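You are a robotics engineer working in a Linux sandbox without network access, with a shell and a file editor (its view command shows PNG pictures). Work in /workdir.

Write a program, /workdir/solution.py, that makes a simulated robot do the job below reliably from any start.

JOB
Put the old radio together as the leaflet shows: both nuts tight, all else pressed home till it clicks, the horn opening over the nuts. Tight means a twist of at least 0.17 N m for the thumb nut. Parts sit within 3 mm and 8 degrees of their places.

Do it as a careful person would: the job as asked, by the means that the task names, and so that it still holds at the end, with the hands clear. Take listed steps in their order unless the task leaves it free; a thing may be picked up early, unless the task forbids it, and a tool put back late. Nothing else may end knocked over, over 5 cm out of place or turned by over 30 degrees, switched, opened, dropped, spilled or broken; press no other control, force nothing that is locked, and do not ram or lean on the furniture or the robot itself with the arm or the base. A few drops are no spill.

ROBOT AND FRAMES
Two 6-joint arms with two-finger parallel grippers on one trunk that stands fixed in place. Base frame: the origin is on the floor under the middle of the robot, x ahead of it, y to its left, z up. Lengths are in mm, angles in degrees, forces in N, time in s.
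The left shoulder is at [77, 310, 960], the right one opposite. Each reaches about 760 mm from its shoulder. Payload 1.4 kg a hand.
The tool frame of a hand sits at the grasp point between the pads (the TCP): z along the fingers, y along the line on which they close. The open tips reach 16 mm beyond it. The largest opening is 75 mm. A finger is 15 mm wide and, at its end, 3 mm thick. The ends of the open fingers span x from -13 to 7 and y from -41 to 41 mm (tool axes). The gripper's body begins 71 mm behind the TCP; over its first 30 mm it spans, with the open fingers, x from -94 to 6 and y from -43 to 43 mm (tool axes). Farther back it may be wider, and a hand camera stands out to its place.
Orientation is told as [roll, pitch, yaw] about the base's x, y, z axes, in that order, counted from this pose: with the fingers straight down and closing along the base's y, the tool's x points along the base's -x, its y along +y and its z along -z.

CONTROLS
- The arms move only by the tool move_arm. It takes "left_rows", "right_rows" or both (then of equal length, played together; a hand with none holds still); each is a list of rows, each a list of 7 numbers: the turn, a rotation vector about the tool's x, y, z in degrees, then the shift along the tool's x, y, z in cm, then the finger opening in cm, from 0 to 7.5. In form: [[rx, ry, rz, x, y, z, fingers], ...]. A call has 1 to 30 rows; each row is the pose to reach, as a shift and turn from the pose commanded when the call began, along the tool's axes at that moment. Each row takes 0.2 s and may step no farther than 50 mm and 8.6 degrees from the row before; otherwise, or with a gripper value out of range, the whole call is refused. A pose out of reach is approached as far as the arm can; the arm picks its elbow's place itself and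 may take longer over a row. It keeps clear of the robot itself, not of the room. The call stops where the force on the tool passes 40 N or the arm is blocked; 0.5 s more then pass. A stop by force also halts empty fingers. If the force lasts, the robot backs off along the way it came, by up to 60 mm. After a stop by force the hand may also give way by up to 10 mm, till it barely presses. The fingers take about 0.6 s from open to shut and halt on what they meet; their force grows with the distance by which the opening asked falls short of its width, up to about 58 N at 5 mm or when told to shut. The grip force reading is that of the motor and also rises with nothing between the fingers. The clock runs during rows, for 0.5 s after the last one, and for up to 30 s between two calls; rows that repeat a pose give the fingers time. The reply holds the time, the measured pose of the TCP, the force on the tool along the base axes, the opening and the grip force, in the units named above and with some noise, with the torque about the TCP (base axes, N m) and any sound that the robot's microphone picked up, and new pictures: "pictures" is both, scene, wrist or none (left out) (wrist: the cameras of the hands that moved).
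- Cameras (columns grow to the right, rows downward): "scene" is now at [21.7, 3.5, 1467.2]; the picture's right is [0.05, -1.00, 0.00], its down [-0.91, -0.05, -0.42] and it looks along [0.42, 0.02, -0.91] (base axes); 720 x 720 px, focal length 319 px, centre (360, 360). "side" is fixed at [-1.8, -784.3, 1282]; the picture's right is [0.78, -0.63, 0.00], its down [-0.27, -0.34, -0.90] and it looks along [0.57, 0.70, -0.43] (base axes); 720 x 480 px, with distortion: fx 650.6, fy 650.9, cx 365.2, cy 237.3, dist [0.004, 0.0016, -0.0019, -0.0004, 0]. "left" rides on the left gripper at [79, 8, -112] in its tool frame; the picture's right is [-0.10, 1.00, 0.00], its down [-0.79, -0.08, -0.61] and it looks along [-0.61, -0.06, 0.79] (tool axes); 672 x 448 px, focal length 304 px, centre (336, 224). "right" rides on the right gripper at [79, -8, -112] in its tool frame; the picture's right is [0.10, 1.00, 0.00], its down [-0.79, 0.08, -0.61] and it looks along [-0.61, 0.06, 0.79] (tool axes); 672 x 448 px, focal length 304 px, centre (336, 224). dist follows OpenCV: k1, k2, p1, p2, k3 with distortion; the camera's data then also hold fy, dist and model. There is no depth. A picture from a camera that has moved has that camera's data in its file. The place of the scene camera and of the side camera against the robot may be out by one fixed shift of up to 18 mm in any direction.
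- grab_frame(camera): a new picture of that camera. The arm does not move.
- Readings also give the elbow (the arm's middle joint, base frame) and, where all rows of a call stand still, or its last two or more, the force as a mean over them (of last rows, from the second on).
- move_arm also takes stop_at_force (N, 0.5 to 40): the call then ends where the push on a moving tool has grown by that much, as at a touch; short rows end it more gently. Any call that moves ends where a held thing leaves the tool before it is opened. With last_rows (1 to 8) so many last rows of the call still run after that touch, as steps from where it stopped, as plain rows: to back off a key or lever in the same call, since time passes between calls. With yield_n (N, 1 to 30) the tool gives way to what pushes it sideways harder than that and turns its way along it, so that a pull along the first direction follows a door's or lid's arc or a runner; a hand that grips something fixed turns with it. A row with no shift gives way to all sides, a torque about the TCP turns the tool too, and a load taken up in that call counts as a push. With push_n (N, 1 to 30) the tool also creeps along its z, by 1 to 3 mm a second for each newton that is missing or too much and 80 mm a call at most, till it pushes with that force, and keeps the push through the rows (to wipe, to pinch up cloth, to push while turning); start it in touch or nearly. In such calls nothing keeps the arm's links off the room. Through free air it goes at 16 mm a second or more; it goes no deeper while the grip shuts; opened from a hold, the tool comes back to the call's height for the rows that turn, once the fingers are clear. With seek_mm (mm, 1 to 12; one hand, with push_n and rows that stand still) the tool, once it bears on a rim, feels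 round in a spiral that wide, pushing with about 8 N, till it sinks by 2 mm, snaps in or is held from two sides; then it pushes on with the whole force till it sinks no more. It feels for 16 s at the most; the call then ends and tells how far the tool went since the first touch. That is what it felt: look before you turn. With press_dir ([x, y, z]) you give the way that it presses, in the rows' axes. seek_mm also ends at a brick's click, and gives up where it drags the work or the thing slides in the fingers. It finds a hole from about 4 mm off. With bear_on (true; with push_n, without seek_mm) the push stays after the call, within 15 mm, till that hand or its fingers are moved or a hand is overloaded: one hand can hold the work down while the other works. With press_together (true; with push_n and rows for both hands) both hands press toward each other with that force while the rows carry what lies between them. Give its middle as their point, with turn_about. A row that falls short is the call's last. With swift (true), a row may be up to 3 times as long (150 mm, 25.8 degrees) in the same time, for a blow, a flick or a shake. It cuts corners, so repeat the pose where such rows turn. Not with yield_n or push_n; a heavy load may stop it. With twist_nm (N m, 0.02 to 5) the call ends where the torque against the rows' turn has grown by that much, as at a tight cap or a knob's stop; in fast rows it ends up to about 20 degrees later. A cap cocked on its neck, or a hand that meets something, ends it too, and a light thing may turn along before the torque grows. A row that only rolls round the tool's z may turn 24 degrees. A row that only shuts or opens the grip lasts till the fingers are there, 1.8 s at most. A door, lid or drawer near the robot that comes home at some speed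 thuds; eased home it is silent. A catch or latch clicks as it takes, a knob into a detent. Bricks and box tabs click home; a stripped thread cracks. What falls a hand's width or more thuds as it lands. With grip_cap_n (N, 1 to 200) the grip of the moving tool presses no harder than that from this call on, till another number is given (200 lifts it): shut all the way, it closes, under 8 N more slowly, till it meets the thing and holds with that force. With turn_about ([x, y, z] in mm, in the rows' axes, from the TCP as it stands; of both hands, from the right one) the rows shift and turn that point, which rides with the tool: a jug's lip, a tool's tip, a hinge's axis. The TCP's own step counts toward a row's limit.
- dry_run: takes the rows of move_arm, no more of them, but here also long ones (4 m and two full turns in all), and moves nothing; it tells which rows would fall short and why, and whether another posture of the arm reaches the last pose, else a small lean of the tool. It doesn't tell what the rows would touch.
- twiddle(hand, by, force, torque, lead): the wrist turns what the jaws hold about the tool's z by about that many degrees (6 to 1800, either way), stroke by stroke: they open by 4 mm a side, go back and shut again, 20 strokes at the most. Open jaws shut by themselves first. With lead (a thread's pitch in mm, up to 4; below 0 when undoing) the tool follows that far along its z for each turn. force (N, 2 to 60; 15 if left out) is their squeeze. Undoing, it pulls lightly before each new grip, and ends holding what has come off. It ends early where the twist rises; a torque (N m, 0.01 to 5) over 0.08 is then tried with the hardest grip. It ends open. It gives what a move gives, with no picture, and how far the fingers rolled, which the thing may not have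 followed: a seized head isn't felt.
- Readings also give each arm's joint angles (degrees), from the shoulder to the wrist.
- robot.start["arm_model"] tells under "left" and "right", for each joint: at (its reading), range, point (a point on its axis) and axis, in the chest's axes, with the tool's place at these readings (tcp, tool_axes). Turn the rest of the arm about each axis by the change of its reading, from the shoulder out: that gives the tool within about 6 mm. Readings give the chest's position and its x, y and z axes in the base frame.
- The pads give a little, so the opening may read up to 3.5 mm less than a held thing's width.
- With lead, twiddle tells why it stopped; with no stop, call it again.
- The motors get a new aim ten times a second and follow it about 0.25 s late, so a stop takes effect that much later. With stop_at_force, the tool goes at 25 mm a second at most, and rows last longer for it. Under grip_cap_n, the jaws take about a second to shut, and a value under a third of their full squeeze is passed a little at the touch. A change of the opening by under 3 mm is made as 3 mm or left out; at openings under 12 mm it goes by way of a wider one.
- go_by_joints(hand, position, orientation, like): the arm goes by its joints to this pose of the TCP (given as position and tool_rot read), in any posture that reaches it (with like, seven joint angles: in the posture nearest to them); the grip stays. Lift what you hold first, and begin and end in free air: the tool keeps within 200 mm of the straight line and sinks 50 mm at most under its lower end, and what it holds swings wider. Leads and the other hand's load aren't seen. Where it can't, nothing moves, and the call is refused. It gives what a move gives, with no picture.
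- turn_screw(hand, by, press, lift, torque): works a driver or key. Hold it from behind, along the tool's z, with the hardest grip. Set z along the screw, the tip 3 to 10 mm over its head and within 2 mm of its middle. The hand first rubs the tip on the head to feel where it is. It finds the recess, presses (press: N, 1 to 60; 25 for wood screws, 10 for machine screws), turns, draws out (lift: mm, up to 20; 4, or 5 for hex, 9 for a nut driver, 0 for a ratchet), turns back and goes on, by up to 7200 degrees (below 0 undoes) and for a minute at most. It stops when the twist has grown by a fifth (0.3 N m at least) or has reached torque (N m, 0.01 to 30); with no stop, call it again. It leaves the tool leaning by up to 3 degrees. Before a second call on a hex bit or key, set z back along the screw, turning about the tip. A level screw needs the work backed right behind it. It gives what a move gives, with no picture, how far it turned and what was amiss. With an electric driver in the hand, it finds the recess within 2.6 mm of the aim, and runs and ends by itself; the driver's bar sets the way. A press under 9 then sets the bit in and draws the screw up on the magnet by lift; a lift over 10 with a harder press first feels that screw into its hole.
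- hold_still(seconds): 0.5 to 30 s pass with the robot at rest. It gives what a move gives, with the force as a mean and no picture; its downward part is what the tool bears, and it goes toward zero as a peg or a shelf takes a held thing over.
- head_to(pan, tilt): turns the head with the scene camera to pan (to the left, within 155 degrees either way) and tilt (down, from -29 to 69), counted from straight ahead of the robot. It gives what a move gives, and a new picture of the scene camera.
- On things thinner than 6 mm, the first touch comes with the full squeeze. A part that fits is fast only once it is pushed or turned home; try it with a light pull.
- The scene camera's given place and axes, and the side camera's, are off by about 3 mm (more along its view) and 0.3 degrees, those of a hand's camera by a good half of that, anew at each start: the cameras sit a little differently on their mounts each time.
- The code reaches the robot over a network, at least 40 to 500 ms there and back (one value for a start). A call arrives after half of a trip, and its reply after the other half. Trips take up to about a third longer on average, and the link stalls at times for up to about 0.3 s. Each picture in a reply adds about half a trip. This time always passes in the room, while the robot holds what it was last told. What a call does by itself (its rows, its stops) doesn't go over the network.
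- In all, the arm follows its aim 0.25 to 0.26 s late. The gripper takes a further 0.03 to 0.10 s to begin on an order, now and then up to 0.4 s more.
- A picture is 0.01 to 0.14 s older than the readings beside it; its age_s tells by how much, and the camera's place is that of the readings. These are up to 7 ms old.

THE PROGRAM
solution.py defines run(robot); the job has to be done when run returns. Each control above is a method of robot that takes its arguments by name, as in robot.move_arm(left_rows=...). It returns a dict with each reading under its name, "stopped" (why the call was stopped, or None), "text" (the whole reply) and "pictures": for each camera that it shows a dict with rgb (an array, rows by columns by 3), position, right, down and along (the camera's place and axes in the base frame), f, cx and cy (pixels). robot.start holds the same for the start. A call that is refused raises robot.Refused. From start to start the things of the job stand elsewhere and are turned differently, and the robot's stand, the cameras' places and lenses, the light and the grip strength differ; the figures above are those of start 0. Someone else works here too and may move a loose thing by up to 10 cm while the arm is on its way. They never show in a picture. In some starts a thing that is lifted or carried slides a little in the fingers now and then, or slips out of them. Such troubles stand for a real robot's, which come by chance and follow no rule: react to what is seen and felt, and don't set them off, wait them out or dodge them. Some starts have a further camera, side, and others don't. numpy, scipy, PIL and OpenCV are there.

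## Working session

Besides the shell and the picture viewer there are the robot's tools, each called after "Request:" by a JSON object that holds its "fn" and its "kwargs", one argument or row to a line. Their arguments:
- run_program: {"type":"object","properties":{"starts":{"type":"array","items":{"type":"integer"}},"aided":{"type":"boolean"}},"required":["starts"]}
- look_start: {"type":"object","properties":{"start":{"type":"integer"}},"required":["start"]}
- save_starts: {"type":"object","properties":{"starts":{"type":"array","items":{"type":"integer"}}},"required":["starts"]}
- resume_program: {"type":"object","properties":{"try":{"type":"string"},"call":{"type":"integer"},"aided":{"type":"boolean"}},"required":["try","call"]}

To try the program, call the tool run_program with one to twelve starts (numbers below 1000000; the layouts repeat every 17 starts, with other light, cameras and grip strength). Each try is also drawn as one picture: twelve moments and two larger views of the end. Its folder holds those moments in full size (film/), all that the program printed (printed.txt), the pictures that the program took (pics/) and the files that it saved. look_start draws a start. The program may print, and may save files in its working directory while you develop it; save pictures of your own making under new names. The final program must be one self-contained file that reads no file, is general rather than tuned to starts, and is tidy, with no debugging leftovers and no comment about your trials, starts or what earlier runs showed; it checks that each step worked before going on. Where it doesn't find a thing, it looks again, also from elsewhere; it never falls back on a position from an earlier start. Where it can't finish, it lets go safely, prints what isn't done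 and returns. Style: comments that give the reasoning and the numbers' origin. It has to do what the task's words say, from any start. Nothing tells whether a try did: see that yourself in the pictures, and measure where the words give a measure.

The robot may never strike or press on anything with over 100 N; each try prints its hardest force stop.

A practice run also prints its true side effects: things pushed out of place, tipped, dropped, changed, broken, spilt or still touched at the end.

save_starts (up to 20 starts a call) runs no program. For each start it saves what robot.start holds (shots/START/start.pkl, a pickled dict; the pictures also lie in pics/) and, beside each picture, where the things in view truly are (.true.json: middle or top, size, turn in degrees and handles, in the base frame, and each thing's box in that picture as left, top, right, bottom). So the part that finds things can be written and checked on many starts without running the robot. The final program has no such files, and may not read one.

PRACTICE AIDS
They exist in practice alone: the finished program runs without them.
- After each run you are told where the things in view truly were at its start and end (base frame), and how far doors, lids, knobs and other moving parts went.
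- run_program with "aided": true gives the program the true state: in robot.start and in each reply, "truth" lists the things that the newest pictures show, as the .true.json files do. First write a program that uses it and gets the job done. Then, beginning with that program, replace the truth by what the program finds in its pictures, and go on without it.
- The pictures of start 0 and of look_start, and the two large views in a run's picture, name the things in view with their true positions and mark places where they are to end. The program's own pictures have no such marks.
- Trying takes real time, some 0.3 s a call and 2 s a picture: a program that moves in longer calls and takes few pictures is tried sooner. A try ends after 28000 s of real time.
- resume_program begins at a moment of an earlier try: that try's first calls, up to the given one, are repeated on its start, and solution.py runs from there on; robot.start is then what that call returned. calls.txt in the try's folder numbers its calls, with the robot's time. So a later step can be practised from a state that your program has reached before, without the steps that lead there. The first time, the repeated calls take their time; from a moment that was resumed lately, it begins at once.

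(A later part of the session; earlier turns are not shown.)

```bash
cd /workdir && cat src/f_plan.py
```

```text
# ---------------------------------------------------------------------------------------------
# Planning: which hand takes a part how, whether it has to be laid down on the way, and by which
# route the arm goes. Costs are in no unit; laying a part down and taking it again counts 5.
# ---------------------------------------------------------------------------------------------

# The fingers open this much wider than the part, come from this far back along their own line,
# and a part is lifted or lowered straight by this much.
ROOM, STAND_OFF, LIFT = 14, 55, 35
# To let go of a part that sits in its place, less will do.
RELEASE = 6

# One carry of a thing: by which arm and grip, from which pose to which, and whether that is its seat.
Move = namedtuple("Move", "thing arm grip start end final")


def keep_sound_grips(kind):
    """Drops the grips in which, or on the way to which, the hand meets the part elsewhere."""
    def room(gaps, off):
        centres = carry(kind.grips @ shift(off), hand_at(gaps))
        near = kind.shape.quick_distance(centres.reshape(-1, 3)).reshape(centres.shape[:2])
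        return (near - HAND_BALLS[:, 3]).min(1)

    sound = room(kind.widths + 1, 0 * X) > -0.6
    if kind in (GREEN_COIL, BLUE_COIL):
        # A coil's ring stands out beyond its base, so a hand that is a little off would catch it.
        sound &= np.minimum(room(kind.widths + 5, 3 * X), room(kind.widths + 5, -3 * X)) > -0.6
    for back in range(0, STAND_OFF, 9):
        sound &= room(kind.widths + ROOM, -back * Z) > 2.5
    kind.grips, kind.widths, kind.costs = kind.grips[sound], kind.widths[sound], kind.costs[sound]


for _kind in set(PARTS):
    keep_sound_grips(_kind)


def squared(kind, T):
    """The same pose of a round part, spun so that its y axis is level if it lies."""
    if not kind.round or abs(T[2, 2]) > 0.9:
        return T
    return T @ turn(Z, np.degrees(np.arctan2(T[2, 1], T[2, 0])))


def reach_cost(arm, tools, back=STAND_OFF):
    """How hard it is for the arm to be at these poses, above them and back from them."""
    q = np.array([arm.joints(T) for T in (tools, shift(LIFT * Z) @ tools, tools @ shift(-back * Z))])
    slack = arm.slack(q).min(0)
    # How many mm the arm could still stretch: near its full length a degree is worth very little.
    spare = 2 * UPPER_ARM * (1 - np.cos(np.radians(q[..., 2].min(0) - STRETCHED) / 2))
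    costs = 2.5 * np.exp(-np.maximum(slack, 0) / 6) + 3 * np.exp(-spare / 10)
    return np.where(slack > 0, costs, np.inf)


def room_cost(bench, arm, thing, tools, widths, room, back, table_grace):
    """How near the hand comes to other things at these poses and on its way there and back."""
    stages = [(tools @ shift(-way * Z), widths + room, way / 8) for way in back * np.r_[0, 0.2, 0.5, 1]]
    stages += [(shift(way * Z) @ tools, widths, way / 8) for way in (0, LIFT / 2, LIFT)]
    near = np.min([bench.clearance(*arm.balls(arm.joints(T), gap), thing, table_grace) - spare
                   for T, gap, spare in stages], 0)
    return np.where(near > 1, 8 / np.maximum(near, 1), np.inf)


def table_grips(kind, T, level):
    """The spins and grips by which a part that lies like T can be taken, with their costs."""
    spins, grips = grid(range(len(kind.spins)), range(len(kind.grips))).astype(int).T
    tools = T @ kind.spins[spins] @ kind.grips[grips]
    some = tools[:, 2, 2] < 0.2
    spins, grips, tools = spins[some], grips[some], tools[some]
    heights = carry(tools, hand_at(kind.widths[grips] + ROOM))[..., 2] - HAND_BALLS[:, 3] - level
    height, camera = heights.min(1), carry(tools, (79, 0, -112))[:, 2] - level
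    # Pads that close aslant shove the part, and a camera near the table sees depths badly.
    costs = (np.minimum((tools[:, 2, 1] / 0.2) ** 2, 2.5) + np.maximum(90 - camera, 0) / 40
             + 4 / np.maximum(height, 1) + kind.costs[grips])
    return spins[height > 0], grips[height > 0], costs[height > 0]


class Stop:
    """A pose at which a part is taken or left, and for each hand and grip the best way to."""

    def __init__(self, T, grip_count):
        self.T, self.checked = T, False
        self.costs, self.spins = np.full((2, grip_count), np.inf), np.zeros((2, grip_count), int)

    def note(self, hand, spins, grips, costs):
        self.costs[hand] = np.inf
        order = np.argsort(-costs)
        self.costs[hand, grips[order]], self.spins[hand, grips[order]] = costs[order], spins[order]


class Planner:
    def __init__(self, bench, arms):
        self.bench, self.arms, self.random = bench, arms, np.random.default_rng(0)

    def weigh(self, arm, thing, T, spins, grips, costs, room=ROOM, back=STAND_OFF):
        tools = T @ thing.kind.spins[spins] @ thing.kind.grips[grips]
        costs = costs + reach_cost(arm, tools, back)
        some = np.isfinite(costs)
        if some.any():
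            costs[some] += room_cost(self.bench, arm, thing, tools[some],
                                     thing.kind.widths[grips[some]], room, back, 30 * (room == ROOM))
        return costs

    def on_table(self, thing, T):
        kind = thing.kind
        stop = Stop(squared(kind, T), len(kind.grips))
        # If it seems to lie in the table, it is the table's height that is out.
        level = min(self.bench.level(carry(T, kind.shape.middle)), carry(T, kind.shape.points)[:, 2].min())
        spins, grips, costs = table_grips(kind, stop.T, level)
        for hand, arm in enumerate(self.arms):
            stop.note(hand, spins, grips, self.weigh(arm, thing, stop.T, spins, grips, costs))
        stop.checked = True
        return stop

    def at_seat(self, thing, T):
        kind = thing.kind
        stop = Stop(T, len(kind.grips))
        spins, grips = grid(range(len(kind.spins)), range(len(kind.grips))).astype(int).T
        # The camera has to see the panel from above.
        camera = T @ kind.spins[spins] @ kind.grips[grips] @ self.arms[0].mount
        height = camera[:, 2, 3] - self.bench.cabinet[2, 3]
        base = kind.costs[grips] + np.where(height > 15, np.maximum(70 - height, 0) / 30, np.inf)
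        if kind is not HORN:
            # The picture ends 36 degrees from its middle, and the socket should lie well in it.
            _, down, along = carry(inv(camera), T[:3, 3]).T
            base += np.maximum(np.degrees(np.arctan2(np.abs(down), along)) - 26, 0) / 3
        for hand, arm in enumerate(self.arms):
            if kind is NUT:
                costs = self.weigh(arm, thing, T, spins, grips, base, RELEASE, 0)
                costs = stroke_costs(costs.reshape(len(kind.spins), -1)).ravel()
            else:
                costs = self.weigh(arm, thing, T, spins, grips, base, RELEASE, 30)
                # The joints need room to wind up for the push, and the less of that the better.
                some = np.isfinite(costs)
                q = arm.joints(T @ kind.spins[spins[some]] @ kind.grips[grips[some]])
                wound = arm.wound(q, -(8 if kind is LINK else 24) * Z)
                costs[some] += np.abs(wound - q).max(1) / 20 + np.maximum(-arm.slack(wound), 0)
            stop.note(hand, spins, grips, costs)
        return stop

    def spare_places(self, thing, away_from):
        """Stops on the free table, weighed by reach alone as yet."""
        bench, kind, stops = self.bench, thing.kind, []
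        spots = grid(range(250, int(bench.wall), 40), range(-560, 561, 40), [bench.table])
        spots = spots[bench.inland(spots) > 45]
        if away_from:
            spots = spots[np.linalg.norm(spots - away_from.middle, axis=1) > 110 + kind.shape.radius]
        for rest in kind.rests[:kind.usual]:
            poses = (shift(spots)[:, None] @ kind.lying((0, 0, 0), 20, [rest])).reshape(-1, 4, 4)
            poses = poses @ inv(rest) @ squared(kind, rest)
            outline = kind.shape.sparse[::len(kind.shape.sparse) // 40 + 1]
            room = bench.clearance(carry(poses, outline), 0, thing, table_grace=99)
            poses, room = poses[room > 16], room[room > 16]
            spins, grips, base = table_grips(kind, squared(kind, rest), 0)
            least = np.full(len(kind.grips), np.inf)
            np.minimum.at(least, grips, base)
            spins, grips, base = [a[base < least[grips] + 0.3] for a in (spins, grips, base)]
            tools = poses[:, None] @ (kind.spins[spins] @ kind.grips[grips])
            new = [Stop(T, len(kind.grips)) for T in poses]
            # What slips from the fingers near the table's rim goes over it.
            risk = 30 / room + np.maximum(130 - bench.inland(poses[:, :3, 3]), 0) / 40
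            for hand, arm in enumerate(self.arms):
                costs = base + reach_cost(arm, tools) + risk[:, None]
                for stop, row in zip(new, costs):
                    stop.note(hand, spins, grips, row)
            stops += new
        return stops

    def next_move(self, thing, shunned, away_from=None):
        """The first move of the cheapest way to the thing's seat, or None.

        shunned:   an extra cost for each hand and grip, for those that went wrong before.
        away_from: another thing; this one is then only to be moved out of that one's way.
        """
        seat = self.bench.cabinet @ SEATS[self.bench.things.index(thing)]
        first, last = self.on_table(thing, thing.T), self.at_seat(thing, seat)
        take, fit = first.costs + shunned, last.costs + shunned
        best, target = take + fit + (np.inf if away_from else 0), last
        stops = self.spare_places(thing, away_from) if best.min() > 9 and take.min() < np.inf else []
        if stops:
            costs = np.array([stop.costs for stop in stops])
            for _ in range(200):
                # What it costs from each spare place on, directly or by way of one more.
                direct = (costs + fit).min((1, 2))
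                onward = 5 + (costs + direct[:, None, None]).min(0)
                rest = np.minimum(direct, (costs + onward).min((1, 2)))
                total = take + 5 + costs + rest[:, None, None]
                k = total.min((1, 2)).argmin()
                if total[k].min() >= best.min():
                    break
                used = [k]
                if rest[k] < direct[k]:
                    hand, grip = np.unravel_index((costs[k] + onward).argmin(), onward.shape)
                    used.append((costs[:, hand, grip] + direct).argmin())
                if all(stops[i].checked for i in used):
                    best, target = total[k], stops[k]
                    break
                for i in used:
                    if not stops[i].checked:
                        stops[i] = self.on_table(thing, stops[i].T)
                        costs[i] = np.maximum(costs[i], stops[i].costs)
        if not np.isfinite(best.min()):
            return None
        hand, grip = np.unravel_index(best.argmin(), best.shape)
        spins = thing.kind.spins
        TRACE("plan", thing, hand, grip, best.min(), take[hand, grip], target.costs[hand, grip], target is last)
        return Move(thing, self.arms[hand], grip, first.T @ spins[first.spins[hand, grip]],
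                    target.T @ spins[target.spins[hand, grip]], target is last)

    def turning_move(self, thing, shunned):
        """The best grip on a nut that sits on its stud."""
        stop = self.at_seat(thing, self.bench.cabinet @ thing.place)
        costs = stop.costs + shunned
        if not np.isfinite(costs.min()):
            raise Setback("no hand can turn it")
        hand, grip = np.unravel_index(costs.argmin(), costs.shape)
        T = stop.T @ NUT.spins[stop.spins[hand, grip]]
        return Move(thing, self.arms[hand], grip, T, T, True)

    def hindrances(self, thing):
        """The neighbours without which the thing would be much easier to take, the worst first."""
        costs, now = {}, self.on_table(thing, thing.T).costs.min()
        for other in self.bench.neighbours(thing, 90):
            if other.kind is not HOLDER:
                T, other.T = other.T, None
                costs[other] = self.on_table(thing, thing.T).costs.min()
                other.T = T
        return sorted([other for other in costs if costs[other] < now - 5 or now == np.inf], key=costs.get)

    def other(self, arm):
        return self.arms[arm is self.arms[0]]

    def apart(self, arm, centres, radii):
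        """The least room that each set of balls has from the other arm and its load."""
        other = self.other(arm)
        if other.away:
            return np.full(centres.shape[:-2], np.inf)
        balls, sizes = other.balls(other.q, other.opening)
        room = cdist(centres.reshape(-1, 3), balls[sizes > 8]) - sizes[sizes > 8]
        room = room.min(1)
        if other.held:
            load = other.held.kind.shape.quick_distance(carry(inv(other.part), centres.reshape(-1, 3)))
            room = np.minimum(room, load)
        return (room.reshape(centres.shape[:-1]) - radii).min(-1)

    def route(self, arm, goal, spare=0):
        """Joint angles on a clear way to `goal`: the straight one, bent as little as needs be."""
        start = arm.q
        share = (1 - np.cos(np.linspace(0, np.pi, 36))) / 2
        straight = start + share[:, None] * (goal - start)
        waves = np.sin(np.pi * np.outer(share, (1, 2, 3))) / (1, 2, 4)

        def shortfall(paths):
            centres, radii = arm.balls(paths, arm.gap, arm.held is not None)
            room = np.minimum(self.bench.clearance(centres, radii + spare, arm.held),
                              self.apart(arm, centres, radii + 10))
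            gone = np.linalg.norm(centres - centres[:, :1], axis=-1).max(-1)
            left = np.linalg.norm(centres - centres[:, -1:], axis=-1).max(-1)
            # Near its ends the way need not be freer than they are.
            wanted = np.minimum(np.minimum(room[:, :1] + 0.12 * gone, room[:, -1:] + 0.12 * left), 24)
            slack = arm.slack(paths)
            tight = np.minimum(np.minimum(slack[:, :1], slack[:, -1:]), 2) - slack
            return np.maximum(wanted - 2 - room, 0).max(1) + np.maximum(tight, 0).max(1)

        bend, worst = np.zeros((3, 6)), shortfall(straight[None])[0]
        for attempt in range(25):
            if worst == 0:
                break
            bends = bend + self.random.normal(0, 1, (16, 3, 6)) * (4, 5, 5, 6, 6, 8)
            if attempt == 0:
                # Drawing back the shoulder and raising the forearm lifts the hand.
                bends[:] = 0
                bends[:, 0, 1:4] = grid((0, -6, -14, -26), (0, -6, -14, -26)) @ [[1, 0, 0.5], [0, 1, -0.5]]
            short = shortfall(straight + waves @ bends)
            k = np.argmin(short + 0.01 * np.abs(bends).sum((1, 2)))
            if short[k] < worst:
                bend, worst = bends[k], short[k]
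        if worst > 6:
            raise Setback("no clear way for the arm")
        return straight + waves @ bend


def stroke_costs(costs):
    """For a nut the costs by spin and grip go by how far the hand can then turn it clockwise."""
    free, run = np.isfinite(costs), np.zeros(costs.shape)
    worst, going = np.where(free, costs, 0), free
    for steps in range(1, 13):
        going = going & np.roll(free, steps, 0)
        run, worst = run + going, np.where(going, np.maximum(worst, np.roll(costs, steps, 0)), worst)
    # Spins are 15 degrees apart, the nut's flats 45.
    return np.where(run >= 3, 0.3 * worst + 6 / np.maximum(run // 3, 1), np.inf)
```

```bash
cd /workdir && sed -n 1,330p src/g_work.py
```

```text
# ---------------------------------------------------------------------------------------------
# The work.
# ---------------------------------------------------------------------------------------------

# A part finds its hole from a good mm off, and the cameras aim about as well. So it is tried at
# the points of a honeycomb round the aim, the nearest first.
SPOTS = np.vstack([(0, 0)] + [
    radius * carry(turn(Z, first + np.array([0, 180, 60, 240, 120, 300])), X)[:, :2]
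    for radius, first in ((1.7, 0), (2.9, 30), (3.4, 0))])
# It hovers this far over the rim and is sent this far past it.
HOVER, PLUNGE = 3, 8.5
# A nut bites 6.5 mm above its seat and goes down by 1 mm a turn. It needs 0.17 N m, and the
# wrist's friction may add some tenths to the reading.
THREAD, TIGHT = 6.5, 0.45
# A part is given up after so many setbacks.
PATIENCE = 7


class Worker:
    def __init__(self, robot):
        self.robot, self.bench = robot, Bench()
        self.arms = [Arm(robot, "left"), Arm(robot, "right")]
        self.planner, self.posts = Planner(self.bench, self.arms), []

    # ----- Getting ready

    def get_ready(self):
        for arm in self.arms:
            # The hands start high above the table and only draw farther off.
            arm.travel(np.linspace(arm.q, arm.parked, 30))
        for pan, tilt in [(0, 56), (0, 45), (15, 62), (-15, 62)]:
            picture = self.robot.head_to(pan=pan, tilt=tilt)["pictures"]["scene"]
            if self.bench.first_sight(picture):
                break
        else:
            raise Setback("the cabinet is not to be seen")
        self.bench.survey(picture)
        TRACE("survey", self.bench, picture)
        for arm in self.arms:
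            self.calibrate(arm)

    def viewpoints(self, arm, centre, nearest, farthest, aside=0, askance=0, count=3000):
        """Joint angles, well clear of everything, at which the hand's camera looks at `centre`.

        aside:   how many mm to the left or right of it they may look instead.
        askance: how many degrees to a side of the picture it may show.
        Gives also by how many degrees each line of sight slants.
        """
        yaw, tilt, lean, aside, askance, far = self.planner.random.uniform(
            (-130, -70, -35, -aside, -askance, nearest), (130, 40, 35, aside, askance, farthest),
            (count, 6)).T
        tools = turn(Z, yaw) @ turn(Y, tilt) @ turn(X, lean) @ FINGERS_DOWN
        # Off the picture's middle, by 18 degrees or to one side, the fingers do not hide it.
        sight = carry(tools @ turn(Y, -20 - 0.6 * np.abs(askance)) @ turn(X, askance), Z)
        tools[:, :3, 3] = (centre + np.outer(aside, Y) - sight * far[:, None]
                           - carry(tools, arm.mount[:3, 3]))
        q, slant = arm.joints(tools), angle(sight, -Z)
        some = (arm.slack(q) > 8) & (slant < 60 + np.abs(askance) / 3)
        centres, radii = arm.balls(q[some], 75)
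        some[some] = self.bench.clearance(centres, radii + 20) > 20
        return q[some], slant[some]

    def calibrate(self, arm):
        """Finds the joints' offsets and the camera's seat from views of the cabinet."""
        bench, sightings = self.bench, []
        views = self.viewpoints(arm, bench.cabinet[:3, 3], 220, 340, 80)[0]
        # The task's figures: joints up to 6 degrees off, the head camera up to 18 mm, a hand's
        # camera about 2 mm and 0.2 degrees. Play and sag blur each view by 0.15 degrees, 0.7 mm.
        spread, start = np.repeat([3.0, 12, 2, 0.2], (6, 3, 3, 3)), arm.errors.copy()
        blur = np.diag(np.repeat([0.15, 0.7], 3) ** 2)

        def miss(errors, q, camera):
            off = inv(arm.camera(q, errors)) @ camera
            return np.concatenate([turn_of(off), off[..., :3, 3]], -1)

        def misses(errors):
            return np.concatenate([(errors - start) / spread] + [
                root @ miss(errors, q, camera) for q, camera, root in sightings])

        unsure = np.diag(spread ** 2)
        for _ in range(min(16, len(views))):
            slopes = np.stack([miss(arm.errors + 0.1 * step, views, arm.camera(views)) / 0.1
                               for step in np.eye(15)], -1)
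            doubts = slopes @ unsure @ np.swapaxes(slopes, 1, 2)
            # The view that tells the most is next, if it is not far to go.
            k = np.argmax(np.linalg.slogdet(doubts + blur)[1] - np.abs(views - arm.q).max(1) / 60)
            goal, views = views[k], np.delete(views, k, 0)
            degrees = np.clip(2 * np.sqrt(np.diag(doubts[k])[:3].max()), 0.6, 4.5)
            try:
                self.go(arm, goal, spare=5 * degrees)
            except Setback:
                continue
            view = bench.look(arm)
            T, found, weight = bench.find_cabinet(view, arm, degrees)
            TRACE("calibration", view, CABINET, T, found, degrees)
            if found > 0.62:
                root = np.linalg.inv(np.linalg.cholesky(np.linalg.inv(weight) + blur))
                sightings.append((arm.q, bench.cabinet @ inv(T) @ view.T, root))
                solution = least_squares(misses, arm.errors, loss="soft_l1", f_scale=2)
                arm.errors, unsure = solution.x, np.linalg.inv(solution.jac.T @ solution.jac)
                TRACE("errors", arm, solution.fun[15:])
            if len(sightings) == 7:
                return
        if len(sightings) < 4:
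            raise Setback(f"the {arm.name} hand's camera does not find the cabinet")

    # ----- Moving

    def go(self, arm, goal, spare=0):
        """Takes the arm through free air to these joint angles, with the other out of the way."""
        if not self.planner.other(arm).held:
            self.park(self.planner.other(arm))
        if arm.slack(goal) < -3:
            raise Setback("it is out of reach")
        if not arm.travel(self.planner.route(arm, goal, spare)):
            raise Setback("the arm was stopped on its way")

    def park(self, arm):
        if not arm.away and not arm.travel(self.planner.route(arm, arm.parked)):
            raise Setback("the arm was stopped on its way back")

    @staticmethod
    def edge_along(arm, way):
        """Shifts the hand by `way`, or by as much of it as is within reach."""
        path = arm.joints(line(arm.tool(), shift(way) @ arm.tool(), 4))
        some = np.logical_and.accumulate(arm.slack(path) > min(-3, arm.slack(arm.q) - 1))
        if some.any():
            arm.travel(path[some], 0.4)

    # ----- Finding

    def survey(self, afresh=False):
        for arm in self.arms:
            self.park(arm)
        for thing in self.bench.things * afresh:
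            thing.T = thing.known = None
        picture = self.robot.grab_frame(camera="scene")["pictures"]["scene"]
        self.bench.survey(picture)
        TRACE("survey", self.bench, picture)

    def look_at(self, point, far, slant=0):
        """A view of a point from about so far off and so aslant, by the hand better placed for it."""
        best = (np.inf, None, None)
        for arm in self.arms:
            views, slants = self.viewpoints(arm, point, far - 20, far + 30)
            costs = (np.abs(slants - slant) / 12 + np.abs(views - arm.q).max(1) / 50
                     - arm.side * point[1] / 200)
            if len(views) and costs.min() < best[0]:
                best = (costs.min(), arm, views[costs.argmin()])
        _, arm, goal = best
        if arm is None:
            raise Setback("no hand's camera gets a view of it")
        self.go(arm, goal)
        return arm, self.bench.look(arm)

    def inspect(self, thing):
        """Takes a close look at a thing and its neighbours. Tells whether it is really there."""
        shape, neighbours = thing.kind.shape, self.bench.neighbours(thing, 45)
        # A tall thing that stands would hide its own foot from straight above.
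        tall = shape.high[2] * thing.T[2, 2] > 70
        arm, view = self.look_at(thing.middle, 195 + 1.2 * shape.radius, 45 * tall)
        for other in neighbours:
            self.bench.find_loose(view, arm, other, True)
        if not self.bench.find_loose(view, arm, thing, True):
            return False
        for other in neighbours:
            if clash(shape, thing.T, other.kind.shape, other.T):
                other.T = other.known = None
        return True

    def look_around(self, thing):
        """Seeks a thing with the hands' cameras, which see behind what the head's cannot."""
        for x, y in grid((40, -160), (0, 300, -300)):
            try:
                view = self.look_at(self.bench.cabinet[:3, 3] + (x, y, -PANEL_HEIGHT), 330)[1]
            except Setback:
                continue
            self.bench.find_things(view, [thing])
            if thing.T is not None:
                return

    def locate(self, thing, just_laid):
        """Makes sure where a thing lies now: someone may have moved it, or it may have fallen."""
        for attempt in range(6):
            if attempt or not just_laid:
                self.survey()
            if thing.known is not None and (attempt or thing.T is None):
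                thing.T = thing.known
            if thing.T is None:
                self.look_around(thing)
            if thing.T is None:
                if not thing.mistakes:
                    break
                thing.mistakes = []
            elif self.inspect(thing):
                return
            else:
                # The first miss may mean that it has been moved only just now.
                thing.mistakes += [thing.middle] * (attempt > 0)
                thing.T, thing.known = None, None if thing.known is thing.T else thing.known
        raise Setback("it is not to be found")

    # ----- Taking and laying down

    def take(self, move):
        bench, arm, thing, kind = self.bench, move.arm, move.thing, move.thing.kind
        width, grip = kind.widths[move.grip], kind.grips[move.grip]
        thing.T, arm.gap = move.start, width + ROOM
        self.go(arm, arm.joints(move.start @ grip @ shift(-STAND_OFF * Z)))
        if not bench.find_loose(bench.look(arm), arm, thing, False):
            raise Setback("it is not where it was")
        aim = thing.T @ grip
        TRACE("take", thing, inv(move.start @ grip) @ aim)
        # The joints' play swallows small corrections, so a poor arrival is made again from 12 mm.
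        for back in (0.6 * STAND_OFF, 12):
            ran = arm.straight(aim @ shift(-back * Z), aim)
            off = inv(arm.tool()) @ aim
            TRACE("at grip", thing, off)
            if not ran or np.linalg.norm(off[:3, 3] * (1, 0.5, 1)) < 1.5:
                break
        if not ran or np.linalg.norm(off[:3, 3] * (1, 0.5, 1)) > 3.5:
            raise Setback("the fingers met something")
        arm.fingers(0)
        TRACE("gripped", arm, thing, width)
        if not -5 < arm.opening - width < 4.5:
            arm.fingers(width + ROOM)
            raise Setback("the fingers did not close on it as they should")
        # The pads bring it to their middle and square to them; the rest of the miss remains.
        arm.anchor = arm.grip = shift(off[:3, 3] * (1, 0, 1)) @ turn(Y, turn_of(off)[1]) @ inv(grip)
        arm.held, arm.taken = thing, (thing.T, arm.tool())
        thing.T = thing.known = None
        self.edge_along(arm, LIFT * Z)
        self.check_hold(arm)

    def check_hold(self, arm):
        """Looks how the part sits in the hand. Gives the view."""
        if not arm.loaded:
            raise Setback("it slipped out of the fingers")
        view = self.bench.look(arm)
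        self.bench.find_held(view, arm)
        return view

    def lay_down(self, arm, end, planned):
        """Lays the held part at `end`. `planned` is the tool's pose for that if it has not slid."""
        bench, thing = self.bench, arm.held
        self.go(arm, arm.joints(shift(LIFT * Z) @ planned))
        self.check_hold(arm)
        level, tool = bench.level(carry(end, thing.kind.shape.middle)), end @ inv(arm.grip)
        q = arm.joints(tool)
        if arm.slack(q) < -2 or bench.clearance(*arm.balls(q, arm.opening + ROOM)) < -2:
            # It has slid too far for that, and is let go of where it first touches.
            lowest = carry(planned @ arm.grip, thing.kind.shape.points)[:, 2].min()
            tool = shift(max(level - lowest, -2) * Z) @ planned
        # The table's height is known to some 1.5 mm.
        arm.straight(shift(-1.5 * Z) @ tool, speed=0.25, free=False)
        TRACE("laid", arm, arm.part @ inv(end), arm.command - arm.q)
        self.let_go(arm, ROOM)
        thing.T = thing.known = end
        self.edge_along(arm, -STAND_OFF * arm.tool()[:3, 2])

    @staticmethod
    def let_go(arm, room):
        arm.fingers(arm.opening + 2 + room)
        arm.held = None

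    def recover(self):
        """After a setback: puts back what is held, and draws the hands off."""
        for arm in self.arms:
            if arm.loaded:
                self.edge_along(arm, LIFT * Z)
                self.lay_down(arm, *arm.taken)
                continue
            if arm.gap == 0:
                self.let_go(arm, RELEASE)
            if self.bench.clearance(*arm.balls(arm.q, arm.opening)) < 15:
                self.edge_along(arm, -STAND_OFF * arm.tool()[:3, 2])

    # ----- Fitting

    @staticmethod
    def dip(arm, seat, rim, spot, depth):
        """Brings the held part over its seat, `spot` beside it, and lowers it past the rim."""
        part, wrist = arm.part, arm.links(arm.q)[1]
        ahead = unit((seat[:3, 3] - wrist[:3, 3]) * (1, 1, 0))
        # A part that misses is swept ahead as the wrist folds, so it starts a little short.
        over = shift((spot[0] - 0.5) * ahead + spot[1] * np.cross(Z, ahead) + (rim + HOVER) * Z) @ seat
        # The swing joint has 2 mm of backlash, so it always comes in from the same side.
        aside = shift(3 * unit(np.cross(Z, seat[:3, 3] - arm.base))) @ over
        raised = shift(max(over[2, 3] - part[2, 3], 0) * Z) @ part
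        poses = [line(part, raised, 3), line(raised, aside, 3, 2), [aside], line(aside, over, 1.5), [over]]
        if depth:
            poses += [line(over, shift(-(HOVER + depth) * Z) @ over, 2)]
        path = arm.reaching(np.concatenate(poses) @ inv(arm.grip))
        if not arm.follow(np.vstack([path, path[-1]]), free=not depth):
            raise Setback("the hand was stopped over the seat")

    def watch_posts(self, arm, at):
        """Two poses of the other arm from which its camera sees the held horn's plug and `at`."""
        bench, other = self.bench, self.planner.other(arm)
        views = self.viewpoints(other, at + 15 * Z, 200, 360, askance=40, count=40000)[0]
        views = views[self.planner.apart(other, *other.balls(views, 75)) > 40][:400]
        if len(views) < 2:
            raise Setback("the other hand gets no view of its place")
        other.fingers(75)
        cameras, view = other.camera(views), bench.look(other)
        eyes, free = cameras[:, :3, 3], cv2.erode(view.free, np.ones((21, 21)))

        def shown(points):
            """Which of these points would lie in each picture, and not behind its own fingers."""
            pixels = view.project(carry(view.T @ inv(cameras), points))[0]
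            return view.at(free, pixels.reshape(-1, 2)).reshape(len(views), -1) > 0

        # Lines of sight to the near half of the socket's rim and to the plug above it.
        toward = unit((eyes - at) * (1, 1, 0))
        marks = np.stack([at + 27 * carry(turn(Z, degrees), toward) + height * Z
                          for degrees in (-80, 0, 80) for height in (4, 25, 45)], 1)
        shares = np.linspace(0.04, 0.85, 24)[:, None]
        rays = (1 - shares) * marks[:, :, None] + shares * eyes[:, None, None]
        clear = shown(marks) & (np.minimum(bench.clearance(rays, 0), self.planner.apart(other, rays, 0)) > 1)
        # The neck and the bell's rim tell how it leans.
        whole = shown(carry(arm.part, HORN.shape.hoops[::3, :3])).mean(1) + shown(carry(arm.part, HORN.shape.creases[::9, :3])).mean(1)
        costs = (6 * (~clear).mean(1) + 1.5 * (2 - whole) + np.linalg.norm(eyes - at, axis=1) / 150
                 + np.abs(angle(eyes - at, Z) - 55) / 25)
        # Depth comes from the angle between the two.
        pairs = (costs[:, None] + costs + np.abs(views[:, None] - views).max(2) / 100
                 + 60 / (1 + np.minimum(angle(eyes[:, None] - at, eyes - at), 60)))
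        pair = list(np.unravel_index(pairs.argmin(), pairs.shape))
        TRACE("posts", len(views), pairs.min(), (eyes - at)[pair].tolist(), clear[pair].mean(1), whole[pair])
```

```bash
cd /workdir && sed -n 331,600p src/g_work.py; cat src/z_debug.py; cat dev/x6.py dev/x7.py dev/x8.py dev/looks.py dev/build.sh
```

```text
        return list(views[pair])

    def sight(self, arm, place, touching=False):
        """The poses of the held part's seat and of that part, as a camera sees them together."""
        bench, other = self.bench, self.planner.other(arm)
        if not arm.loaded:
            raise Setback("it slipped out of the fingers")
        if arm.held.kind is not HORN:
            view = bench.look(arm) if touching else self.check_hold(arm)
            cabinet = bench.find_socket(view, arm, place[:3, 3])
            if cabinet is None:
                raise Setback("its place is not to be seen")
            return cabinet @ place, arm.part
        # The horn's bell hides plug and socket from the hand that holds it.
        socket, views = carry(bench.cabinet, (*place[:2, 3], 0)), []
        self.posts, other.gap = self.posts[::-1] or self.watch_posts(arm, socket), 75
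        for post in self.posts:
            if np.abs(other.q - post).max() > 2:
                self.go(other, post)
            view = bench.look(other)
            view.hide_balls(*arm.balls(arm.q, arm.opening))
            cabinet = bench.find_socket(bench.without(view, arm), other, place[:3, 3])
            if cabinet is None:
                raise Setback("its place is not to be seen")
            view = bench.without(view, other, HORN.shape, shift(socket + 5 * Z - HORN.shape.middle))
            view.T = bench.cabinet @ inv(cabinet) @ view.T
            views.append(view)
        part = bench.find_horn(views, arm)
        if part is None:
            raise Setback("its plug is not to be seen")
        return bench.cabinet @ place, part

    def line_up(self, arm, place, rim):
        """Brings the held part just over its place. Gives that place as the hand sees it."""
        for _ in range(4):
            seat, part = self.sight(arm, place)
            arm.grip = inv(arm.tool()) @ part
            if arm.held.kind.round:
                # Only its axis matters, so the hand need not turn about that.
                seat = pose(swing(part[:3, 2], seat[:3, 2])[:3, :3] @ part[:3, :3], seat[:3, 3])
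            miss = inv(shift((rim + HOVER) * Z) @ seat) @ part
            TRACE("line up", arm, miss, inv(self.bench.cabinet @ place) @ seat)
            q = arm.joints(shift(np.outer((0, rim), Z)) @ seat @ inv(arm.grip))
            if self.bench.clearance(*arm.balls(q, arm.opening)).min() < -4:
                raise Setback("it sits so in the fingers that they would hit the radio")
            if np.linalg.norm(miss[:3, 3]) < 3 and np.linalg.norm(turn_of(miss)) < 2:
                break
            self.dip(arm, seat, rim, (0, 0), 0)
        return seat

    def thread(self, arm, place, rim):
        """Gets the held part into its hole or onto its pin. Gives its seat as it was felt."""
        for k, spot in enumerate(SPOTS):
            # A miss may shift it in the fingers, the long horn most easily.
            if k % (2 if arm.held.kind is HORN else 4) == 0:
                if k:
                    self.dip(arm, seat, rim, (0, 0), 0)
                seat = self.line_up(arm, place, rim)
                TRACE("lined up", self, arm, seat, k)
            self.dip(arm, seat, rim, spot, PLUNGE)
            TRACE("dip", arm, seat, rim, spot)
            # Even on the rim the readings sink by 2 to 5 mm as the arm gives, so a camera decides.
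            if (arm.part - seat)[2, 3] < rim - 2.5:
                arm.bear(pose(seat[:3, :3], [*arm.part[:2, 3], max(seat[2, 3], arm.part[2, 3] - 5)]), 3)
                TRACE("light", arm, seat, rim, spot)
                seen_seat, seen = self.sight(arm, place, touching=True)
                TRACE("seen", (seen - seen_seat)[:3, 3] - rim * Z)
                if (seen - seen_seat)[2, 3] < rim - 4:
                    return pose(seat[:3, :3], [*arm.part[:2, 3], seat[2, 3]])
        raise Setback("it did not find its hole")

    @staticmethod
    def press_home(arm, seat, clicks):
        """Pushes harder and harder till it clicks. The task names 6 to 30 N."""
        for force in (6, 11, 16, 21, 26, 31, 36) if clicks else (6,):
            if "snap" in arm.heard or not arm.bear(seat, force):
                break
            TRACE("push", arm, seat, force)
            # A part that is held askew jams, so the hand gives way to the couple on it.
            seat = turn(2 * arm.couple(force), 1, seat[:3, 3]) @ seat
        for force in (3, 0):
            arm.bear(seat, force)
        TRACE("push", arm, seat, 0)
        if clicks and "snap" not in arm.heard:
            raise Setback("it did not click")

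    def stroke(self, arm, thing, nut, grip):
        """The tool's poses, degree by degree, that turn a nut as far clockwise as there is room."""
        tools = nut @ turn(Z, -np.arange(181)) @ grip
        q = arm.joints(tools[::5])
        free = (arm.slack(q) > -1) & (self.bench.clearance(*arm.balls(q, 25), thing) > -1)
        # Whole eighths of a turn, so that the fingers meet its flats again.
        span = 5 * (np.argmin(np.r_[free, False]) - 1) // 45 * 45
        if span < 45:
            raise Setback("the hand has no room to turn it")
        return tools[:span + 1]

    def start_nut(self, arm, place, rim):
        """Sets the held nut on its stud and turns it till the thread has taken it."""
        for spot in SPOTS[:9]:
            seat = self.line_up(arm, place, rim)
            TRACE("lined up", self, arm, seat, np.any(spot))
            self.dip(arm, seat, rim, spot, 3)
            nut = pose(seat[:3, :3], arm.part[:3, 3])
            tools = self.stroke(arm, arm.held, nut, inv(arm.grip))
            arm.bear(nut, 6)
            TRACE("push", arm, seat, 6)
            path = arm.paced(arm.joints(tools), 0.9)
            for rows in np.array_split(path, 2):
                arm.aim = rows[-1]
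                arm.play(arm.wound(rows, -6 * Z))
            TRACE("push", arm, seat, "turned", len(tools))
            # A nut that has bitten follows a pull of 6 mm by some 2 mm, as the arm gives.
            before = arm.tool()
            arm.straight(shift(6 * Z) @ before, free=False)
            TRACE("push", arm, seat, "pulled", (arm.tool() - before)[2, 3])
            if (arm.tool() - before)[2, 3] < 3.8:
                arm.straight(before, free=False)
                return len(tools)
            arm.travel(arm.joints(shift(7 * Z) @ tools[::-1]), 0.9)
        raise Setback("it does not take to its thread")

    @staticmethod
    def wring(arm, tools, slow):
        """Turns a nut along a stroke, the first `slow` degrees step by step.

        Gives how far it went and whether it is tight.
        """
        path, at = arm.joints(tools), 0
        while at < len(path) - 1:
            if at < slow:
                at = min(at + 3, len(path) - 1)
                arm.follow(path[[at, at]], free=False)
            elif arm.travel(path[at:], free=False, twist_nm=0.15):
                at = len(path) - 1
            else:
                at = max(at, np.linalg.norm(turn_of(inv(tools) @ arm.tool()), axis=1).argmin())
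                slow = at + 15
            TRACE("wring", at, arm, arm.torque, arm.reply[arm.name + "_ft_force"], arm.reply[arm.name + "_grasp_force"], arm.heard)
            if arm.torque[2] > TIGHT:
                return at, True
        return at, False

    def tighten(self, move):
        """Runs a nut down its stud, stroke by stroke, till two grips in a row find it tight."""
        bench, arm, thing = self.bench, move.arm, move.thing
        place, grip, width = inv(bench.cabinet) @ move.end, NUT.grips[move.grip], NUT.widths[move.grip]
        arm.gap, phase, tight = width + RELEASE + 2, 0, 0
        self.go(arm, arm.joints(shift(LIFT * Z) @ move.end @ grip))
        for k in range(70):
            if k % 3 == 0 or phase:
                cabinet = bench.find_socket(bench.look(arm), arm, place[:3, 3])
                if cabinet is None:
                    raise Setback("its stud is not to be seen")
            nut = shift(max(THREAD - thing.turned / 360, 0) * Z) @ cabinet @ place
            tools = self.stroke(arm, thing, nut, grip)
            arm.straight(shift(14 * Z) @ tools[phase], tools[phase], speed=0.4)
            arm.fingers(0)
            TRACE("regrip", k, arm, inv(bench.cabinet) @ cabinet, arm.reply[arm.name + "_ft_force"])
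            gripped, empty = abs(arm.opening - width) < 4, arm.opening < 4
            went, felt = self.wring(arm, tools[phase:], 15 * bool(tight)) if gripped else (0, False)
            thing.turned, phase = thing.turned + went, (phase + went) % 45
            tight = felt * (1 + (tight and went < 20))
            arm.fingers(width + RELEASE + 2)
            self.edge_along(arm, 14 * Z)
            TRACE("nut", self, arm, thing, tight)
            if not gripped:
                thing.place = None if empty else thing.place
                raise Setback("the fingers did not close on it as they should")
            if tight == 2:
                return
            back = shift(14 * Z) @ tools[:np.linalg.norm(turn_of(inv(tools) @ arm.tool()), axis=1).argmin() + 1]
            arm.travel(arm.joints(back[::-1]), 2.2, swift=True)
        raise Setback("it does not get tight")

    def fit_in(self, move):
        bench, arm, thing = self.bench, move.arm, move.thing
        place, rim = inv(bench.cabinet) @ move.end, DEPTHS[bench.things.index(thing)]
        self.go(arm, arm.joints(shift((rim + 14) * Z) @ move.end @ thing.kind.grips[move.grip]))
        arm.heard, self.posts = "", []
        if thing.kind is NUT:
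            thing.turned = self.start_nut(arm, place, rim)
        else:
            self.press_home(arm, self.thread(arm, place, rim), clicks=thing.kind is not LINK)
        self.let_go(arm, RELEASE)
        thing.place = place
        self.edge_along(arm, 30 * (Z if thing.kind is NUT else -arm.tool()[:3, 2]))
        TRACE("fitted", self, arm, thing)

    def choose(self, thing, shunned):
        """The next move: of the thing itself, or of a neighbour that lies in its way."""
        if thing.place is not None:
            return self.planner.turning_move(thing, shunned[NUT])
        for other in self.planner.hindrances(thing):
            move = self.planner.next_move(other, shunned[other.kind], thing)
            if move:
                return move
        move = self.planner.next_move(thing, shunned[thing.kind])
        if move is None:
            # What seems to be in the way may be a mistake.
            self.survey(afresh=True)
            raise Setback("no hand can take it as it lies")
        return move

    def mount(self, thing):
        """Gets one part from wherever it lies into its place. Tells whether that worked."""
        shunned, setbacks = {kind: np.zeros((2, len(kind.grips))) for kind in PARTS}, 0
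        just_laid = False
        for _ in range(20):
            move = None
            try:
                self.recover()
                if thing.place is None:
                    self.locate(thing, just_laid)
                move, just_laid = self.choose(thing, shunned), False
                if thing.place is not None:
                    self.tighten(move)
                    return True
                self.take(move)
                if not move.final:
                    self.lay_down(move.arm, move.end, move.end @ move.thing.kind.grips[move.grip])
                    just_laid = True
                    continue
                self.fit_in(move)
                if thing.kind is not NUT:
                    return True
            except Setback as setback:
                print(f"{thing.kind.name}: {setback}")
                TRACE("SETBACK", setback)
                setbacks, just_laid = setbacks + (1 if move else 3), False
                if setbacks > PATIENCE:
                    break
                if move:
                    # The next try is to differ from this one.
                    grips = move.thing.kind.grips
                    off = inv(grips[move.grip]) @ grips
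                    unlike = np.linalg.norm(off[:, :3, 3], axis=1) / 20 + np.linalg.norm(turn_of(off), axis=1) / 25
                    shunned[move.thing.kind][self.arms.index(move.arm)] += 1.5 * np.exp(-unlike)
        return False

    def stand_down(self):
        """Leaves both hands empty and clear of the table."""
        for _ in range(3):
            try:
                self.recover()
                for arm in self.arms:
                    self.park(arm)
                return
            except Setback as setback:
                print(f"drawing back: {setback}")


def run(robot):
    worker, done = Worker(robot), 0
    try:
        worker.get_ready()
    except Setback as setback:
        print(setback)
    else:
        # The leaflet's order is kept, so a part that fails ends the work.
        while done < len(PARTS) and worker.mount(worker.bench.things[done]):
            done += 1
    if worker.bench.cabinet is not None:
        worker.stand_down()
    left = ", ".join(kind.name for kind in PARTS[done:])
    print(f"Not fitted: {left}." if left else "The radio is put together.")


import os, pickle, time
np.set_printoptions(precision=1, suppress=True, linewidth=200)
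_LOG = open("log.txt", "a")
_N = [0]


def say(*a):
    print("%6.1f" % (time.time() - _T0[0]), *a, file=_LOG, flush=True)


_T0 = [time.time()]


def _six(T):
    return "%s %s" % (T[:3, 3], turn_of(T))


def _overlay(view, items, name, text="", pad=25, size=(420, 320), flip=True):
    im = np.clip(view.rgb, 0, 255).astype(np.uint8)
    im[view.free == 0] = im[view.free == 0] * .75 + (0, 0, 40)
    uv = np.vstack([view.project(carry(T, s.edges(carry(inv(T), view.eye))[0]))[0] for s, T in items] + [np.zeros((0, 2))])
    wh = np.array(im.shape[1::-1])
    uv = uv[((uv >= 0) & (uv < wh)).all(1)]
    lo, hi = (np.zeros(2, int), wh) if len(uv) == 0 else (np.clip(uv.min(0) - pad, 0, wh - 20).astype(int), (uv.max(0) + pad).astype(int))
    im = im[lo[1]:hi[1], lo[0]:hi[0]]
    k = min(size[0] / im.shape[1], size[1] / im.shape[0])
    im = cv2.resize(im, None, fx=k, fy=k, interpolation=cv2.INTER_CUBIC)
    for a in np.round((uv - lo + .5) * k - .5).astype(int):
        if 0 <= a[0] < im.shape[1] and 0 <= a[1] < im.shape[0]:
            im[a[1]:a[1] + 1 + (k > 2), a[0]:a[0] + 1 + (k > 2)] = (0, 255, 255)
    im = np.ascontiguousarray(im[::-1, ::-1] if flip else im)
    _N[0] += 1
    cv2.putText(im, "%d %s %s" % (_N[0], name, text), (3, 13), 0, .45, (255, 255, 0), 1, cv2.LINE_AA)
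    os.makedirs("o", exist_ok=True)
    cv2.imwrite("o/%04d_%s.jpg" % (_N[0], name), im[:, :, ::-1], [1, 92])
    return "#%d" % _N[0]


def TRACE(what, *a):
    if what in ("socket", "loose", "held", "calibration", "seated", "horn"):
        text = " ".join("%.2f" % x for x in a[3:])
        say("  ", what, _overlay(a[0], [a[1:3]], what, text), text, a[2][:3, 3], "z", np.round(a[2][:3, 2], 2).tolist())
    elif what == "survey":
        view = View(a[1])
        view.T = a[0].head_error @ view.T
        say(what, _overlay(view, a[0].standing(), what, size=(1100, 500), flip=False), "cabinet", _six(a[0].cabinet),
            [t.kind.name for t in a[0].things if t.T is None and t.place is None])
    elif what == "look":
        os.makedirs("looks", exist_ok=True)
        spy = a[1].robot
        pickle.dump(dict(_state(a[0], [a[1]]), hand=a[1].name, reply={k: v for k, v in a[1].reply.items() if k != "pictures"}, truth=spy.last.get("truth"),
                         picture=dict(spy.last["pictures"][a[1].name], rgb=cv2.imencode(".jpg", spy.last["pictures"][a[1].name]["rgb"][:, :, ::-1], [1, 98, cv2.IMWRITE_JPEG_SAMPLING_FACTOR, cv2.IMWRITE_JPEG_SAMPLING_FACTOR_444])[1])),
                    open("looks/%04d.pkl" % spy.n, "wb"))
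        say("   look", spy.n)
    elif what in ("dip", "light", "push"):
        arm, seat, r = a[0], a[1], a[0].reply
        say("   ", what, a[2:] if what == "push" else a[3], "->", (arm.part - seat)[:3, 3] - (0 if what == "push" else a[2] * Z), "turn", turn_of(arm.part @ inv(seat)), "F", r[arm.name + "_ft_force"], "T", r[arm.name + "_wrist_torque"], "lag", arm.command - arm.q, arm.heard)
    elif what == "lined up":
        say("  lined up: tilt %.0f" % angle(a[1].tool()[:3, 2], -Z), "eye", (inv(a[0].bench.cabinet) @ a[1].camera(a[1].q))[:3, 3] - (inv(a[0].bench.cabinet) @ a[2])[:3, 3], "gap", a[1].opening)
        if not a[3]:
            keep_state(a[0], "lined%d" % a[0].bench.things.index(a[1].held))
    elif what == "fitted":
        w, arm, thing = a
        view = w.bench.look(arm)
        cab = w.bench.find_socket(view, arm, thing.place[:3, 3])
        if cab is not None:
            seat = cab @ thing.place
            T, found, _ = view.fit(thing.kind.shape, seat, seat, (2, 2, 2, 2, 2, 4), (3, 3, 2, 2, 1, 1, 1))
            TRACE("seated", view, thing.kind.shape, T, found)
            say("FITTED", thing.kind.name, "rel", _six(inv(seat) @ T), "truth", _truth_off(w, thing))
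        keep_state(w, "done%d" % w.bench.things.index(thing))
    elif what == "nut":
        w, arm, thing, tight = a
        truth = []
        if tight or thing.turned > 1800:
            w.robot.grab_frame(camera=arm.name)
            truth = _truth_off(w, thing)
        say("  nut turned", thing.turned, "tight", tight, truth)
    elif what == "errors":
        say("  ", what, a[0].name, a[0].errors, "rms %.2f" % np.sqrt(np.mean(a[1] ** 2)))
    elif what == "plan":
        G = a[0].kind.grips[a[2]]
        say("PLAN", a[0].kind.name, "LR"[a[1]], "grip", a[2], "at", G[:3, 3], "z", np.round(G[:3, 2], 2).tolist(), "cost %.1f take %.1f put %.1f" % a[3:6], "final" if a[6] else "spare")
    else:
        say(" ", what, *[_six(x) if isinstance(x, np.ndarray) and x.shape == (4, 4) else "%s gap %.1f" % (x.name, x.opening) if isinstance(x, Arm)
                         else x.kind.name if isinstance(x, Thing) else "%.2f" % x if isinstance(x, float) else x for x in a])


class Spy:
    """Logs every call and keeps the pictures' data."""

    def __init__(self, robot):
        self.robot, self.start, self.Refused, self.n, self.last = robot, robot.start, robot.Refused, 0, robot.start
        self.calls = open("replies.txt", "a")

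    def __getattr__(self, name):
        def call(**kw):
            r = self.last = getattr(self.robot, name)(**kw)
            self.n += 1
            opts = {k: (len(v) if k.endswith("rows") and isinstance(v, list) else np.round(v, 2).tolist() if isinstance(v, list) else v) for k, v in kw.items()}
            print("=== %d %s %s\n%s" % (self.n, name, opts, r["text"]), file=self.calls, flush=True)
            if r.get("stopped"):
                say("  call", self.n, "STOPPED", r["stopped"])
            return r
        return call


def _state(bench, arms):
    return dict(bench={k: v for k, v in vars(bench).items() if k != "things"}, things=[(t.T, t.place) for t in bench.things], turned=[t.turned for t in bench.things],
                arms=[dict(errors=a.errors, gap=a.gap, aim=a.aim, command=a.command, wood=a.wood, grip=a.grip, anchor=a.anchor, taken=a.taken, held=bench.things.index(a.held) if a.held else None) for a in arms])


def _truth_off(w, thing):
    word = thing.kind.name.split()[-1]
    truth = w.robot.last.get("truth") or []
    return [(t["centre"], t["yaw"], t["tilt"]) for t in truth if word in t["name"] and np.linalg.norm((np.array(t["centre"]) - (w.bench.cabinet @ thing.place)[:3, 3])[:2]) < 30]


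def keep_state(w, name):
    pickle.dump(_state(w.bench, w.arms), open("state_%s.pkl" % name, "wb"))
    say("STATE", name, "call", w.robot.n)


def load_state(w, path):
    state = pickle.load(open(path, "rb"))
    vars(w.bench).update(state["bench"])
    for t, (T, place) in zip(w.bench.things, state["things"]):
        t.T, t.place = T, place
    for t, turned in zip(w.bench.things, state.get("turned", [])):
        t.turned = turned
    for a, s in zip(w.arms, state["arms"]):
        vars(a).update(s, held=None if s["held"] is None else w.bench.things[s["held"]])

PATIENCE = 3


def run(robot):
    w = Worker(Spy(robot))
    w.get_ready()
    keep_state(w, "ready")
    for n, thing in enumerate(w.bench.things[:12]):
        say("STEP", n, thing.kind.name)
        say("RESULT", n, w.mount(thing))
    w.stand_down()
    w.survey()


def run(robot):
    w = Worker(Spy(robot))
    load_state(w, "/workdir/runs/016_start3/state_done1.pkl")
    for a in w.arms:
        a.aim = a.command = a.q
    b, thing = w.bench, w.bench.things[1]
    move = w.planner.turning_move(thing, 0)
    arm = move.arm
    place, grip, width = inv(b.cabinet) @ move.end, NUT.grips[move.grip], NUT.widths[move.grip]
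    arm.gap = 33
    cabinet = b.find_socket(b.look(arm), arm, place[:3, 3])
    nut = shift(0.5 * Z) @ cabinet @ place
    tools = w.stroke(arm, thing, nut, grip)
    arm.straight(shift(14 * Z) @ tools[0], tools[0], speed=0.4)
    arm.fingers(0, grip_cap_n=200)
    path = arm.joints(tools)
    for at in range(2, len(path), 2):
        arm.follow(path[[at, at, at]], free=False)
        r = arm.reply
        truth = ""
        if at % 4 == 0:
            w.robot.grab_frame(camera=arm.name)
            truth = _truth_off(w, thing)
        say(at, "hand %.1f" % -turn_of(arm.tool() @ inv(tools[0]))[2], "T", r["right_wrist_torque"], "lag", np.round(arm.command - arm.q, 2).tolist(), "gap", arm.opening, r["right_grasp_force"], arm.heard, truth, [k for k in r if "mean" in k])
        if arm.heard or arm.torque[2] > 2:
            break
    arm.fingers(33)

PATIENCE = 4


def run(robot):
    w = Worker(Spy(robot))
    w.get_ready()
    keep_state(w, "ready")
    for n in (9, 10, 11):
        thing = w.bench.things[n]
        say("STEP", n, thing.kind.name)
        say("RESULT", n, w.mount(thing))
    w.stand_down()
    w.survey()
"""saved hand looks -> bench, arm, view"""
exec(open('/workdir/dev/lib.py').read())
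class _R: start={h+k:v for h in('left','right') for k,v in(('_tool_rot',[0,0,0]),('_position',[300,0,1000]))}
def load_look(path,look=True):
    S=pickle.load(open(path,'rb'));b=Bench();vars(b).update(S['bench'])
    for t,(T,place) in zip(b.things,S['things']): t.T,t.place=T,place
    a=Arm(_R,S['hand']);s=S['arms'][0];vars(a).update(s,held=None if s['held'] is None else b.things[s['held']]);a.reply=S['reply']
    p=dict(S['picture'],rgb=cv2.imdecode(S['picture']['rgb'],1)[:,:,::-1].copy());a.picture=lambda:p
    return b,a,(b.look(a) if look else View(p,a.camera(a.q))),S['truth']
#!/bin/bash
# build.sh [experiment file]  : debug build;   build.sh final : tidy build
cd /workdir
if [ "$1" = final ]; then cat src/[a-y]_*.py | grep -v '^ *TRACE(' > solution.py
else cat src/[a-y]_*.py src/z_debug.py $1 > solution.py; fi
python -m py_compile solution.py && rm -rf __pycache__ && wc -l solution.py
```

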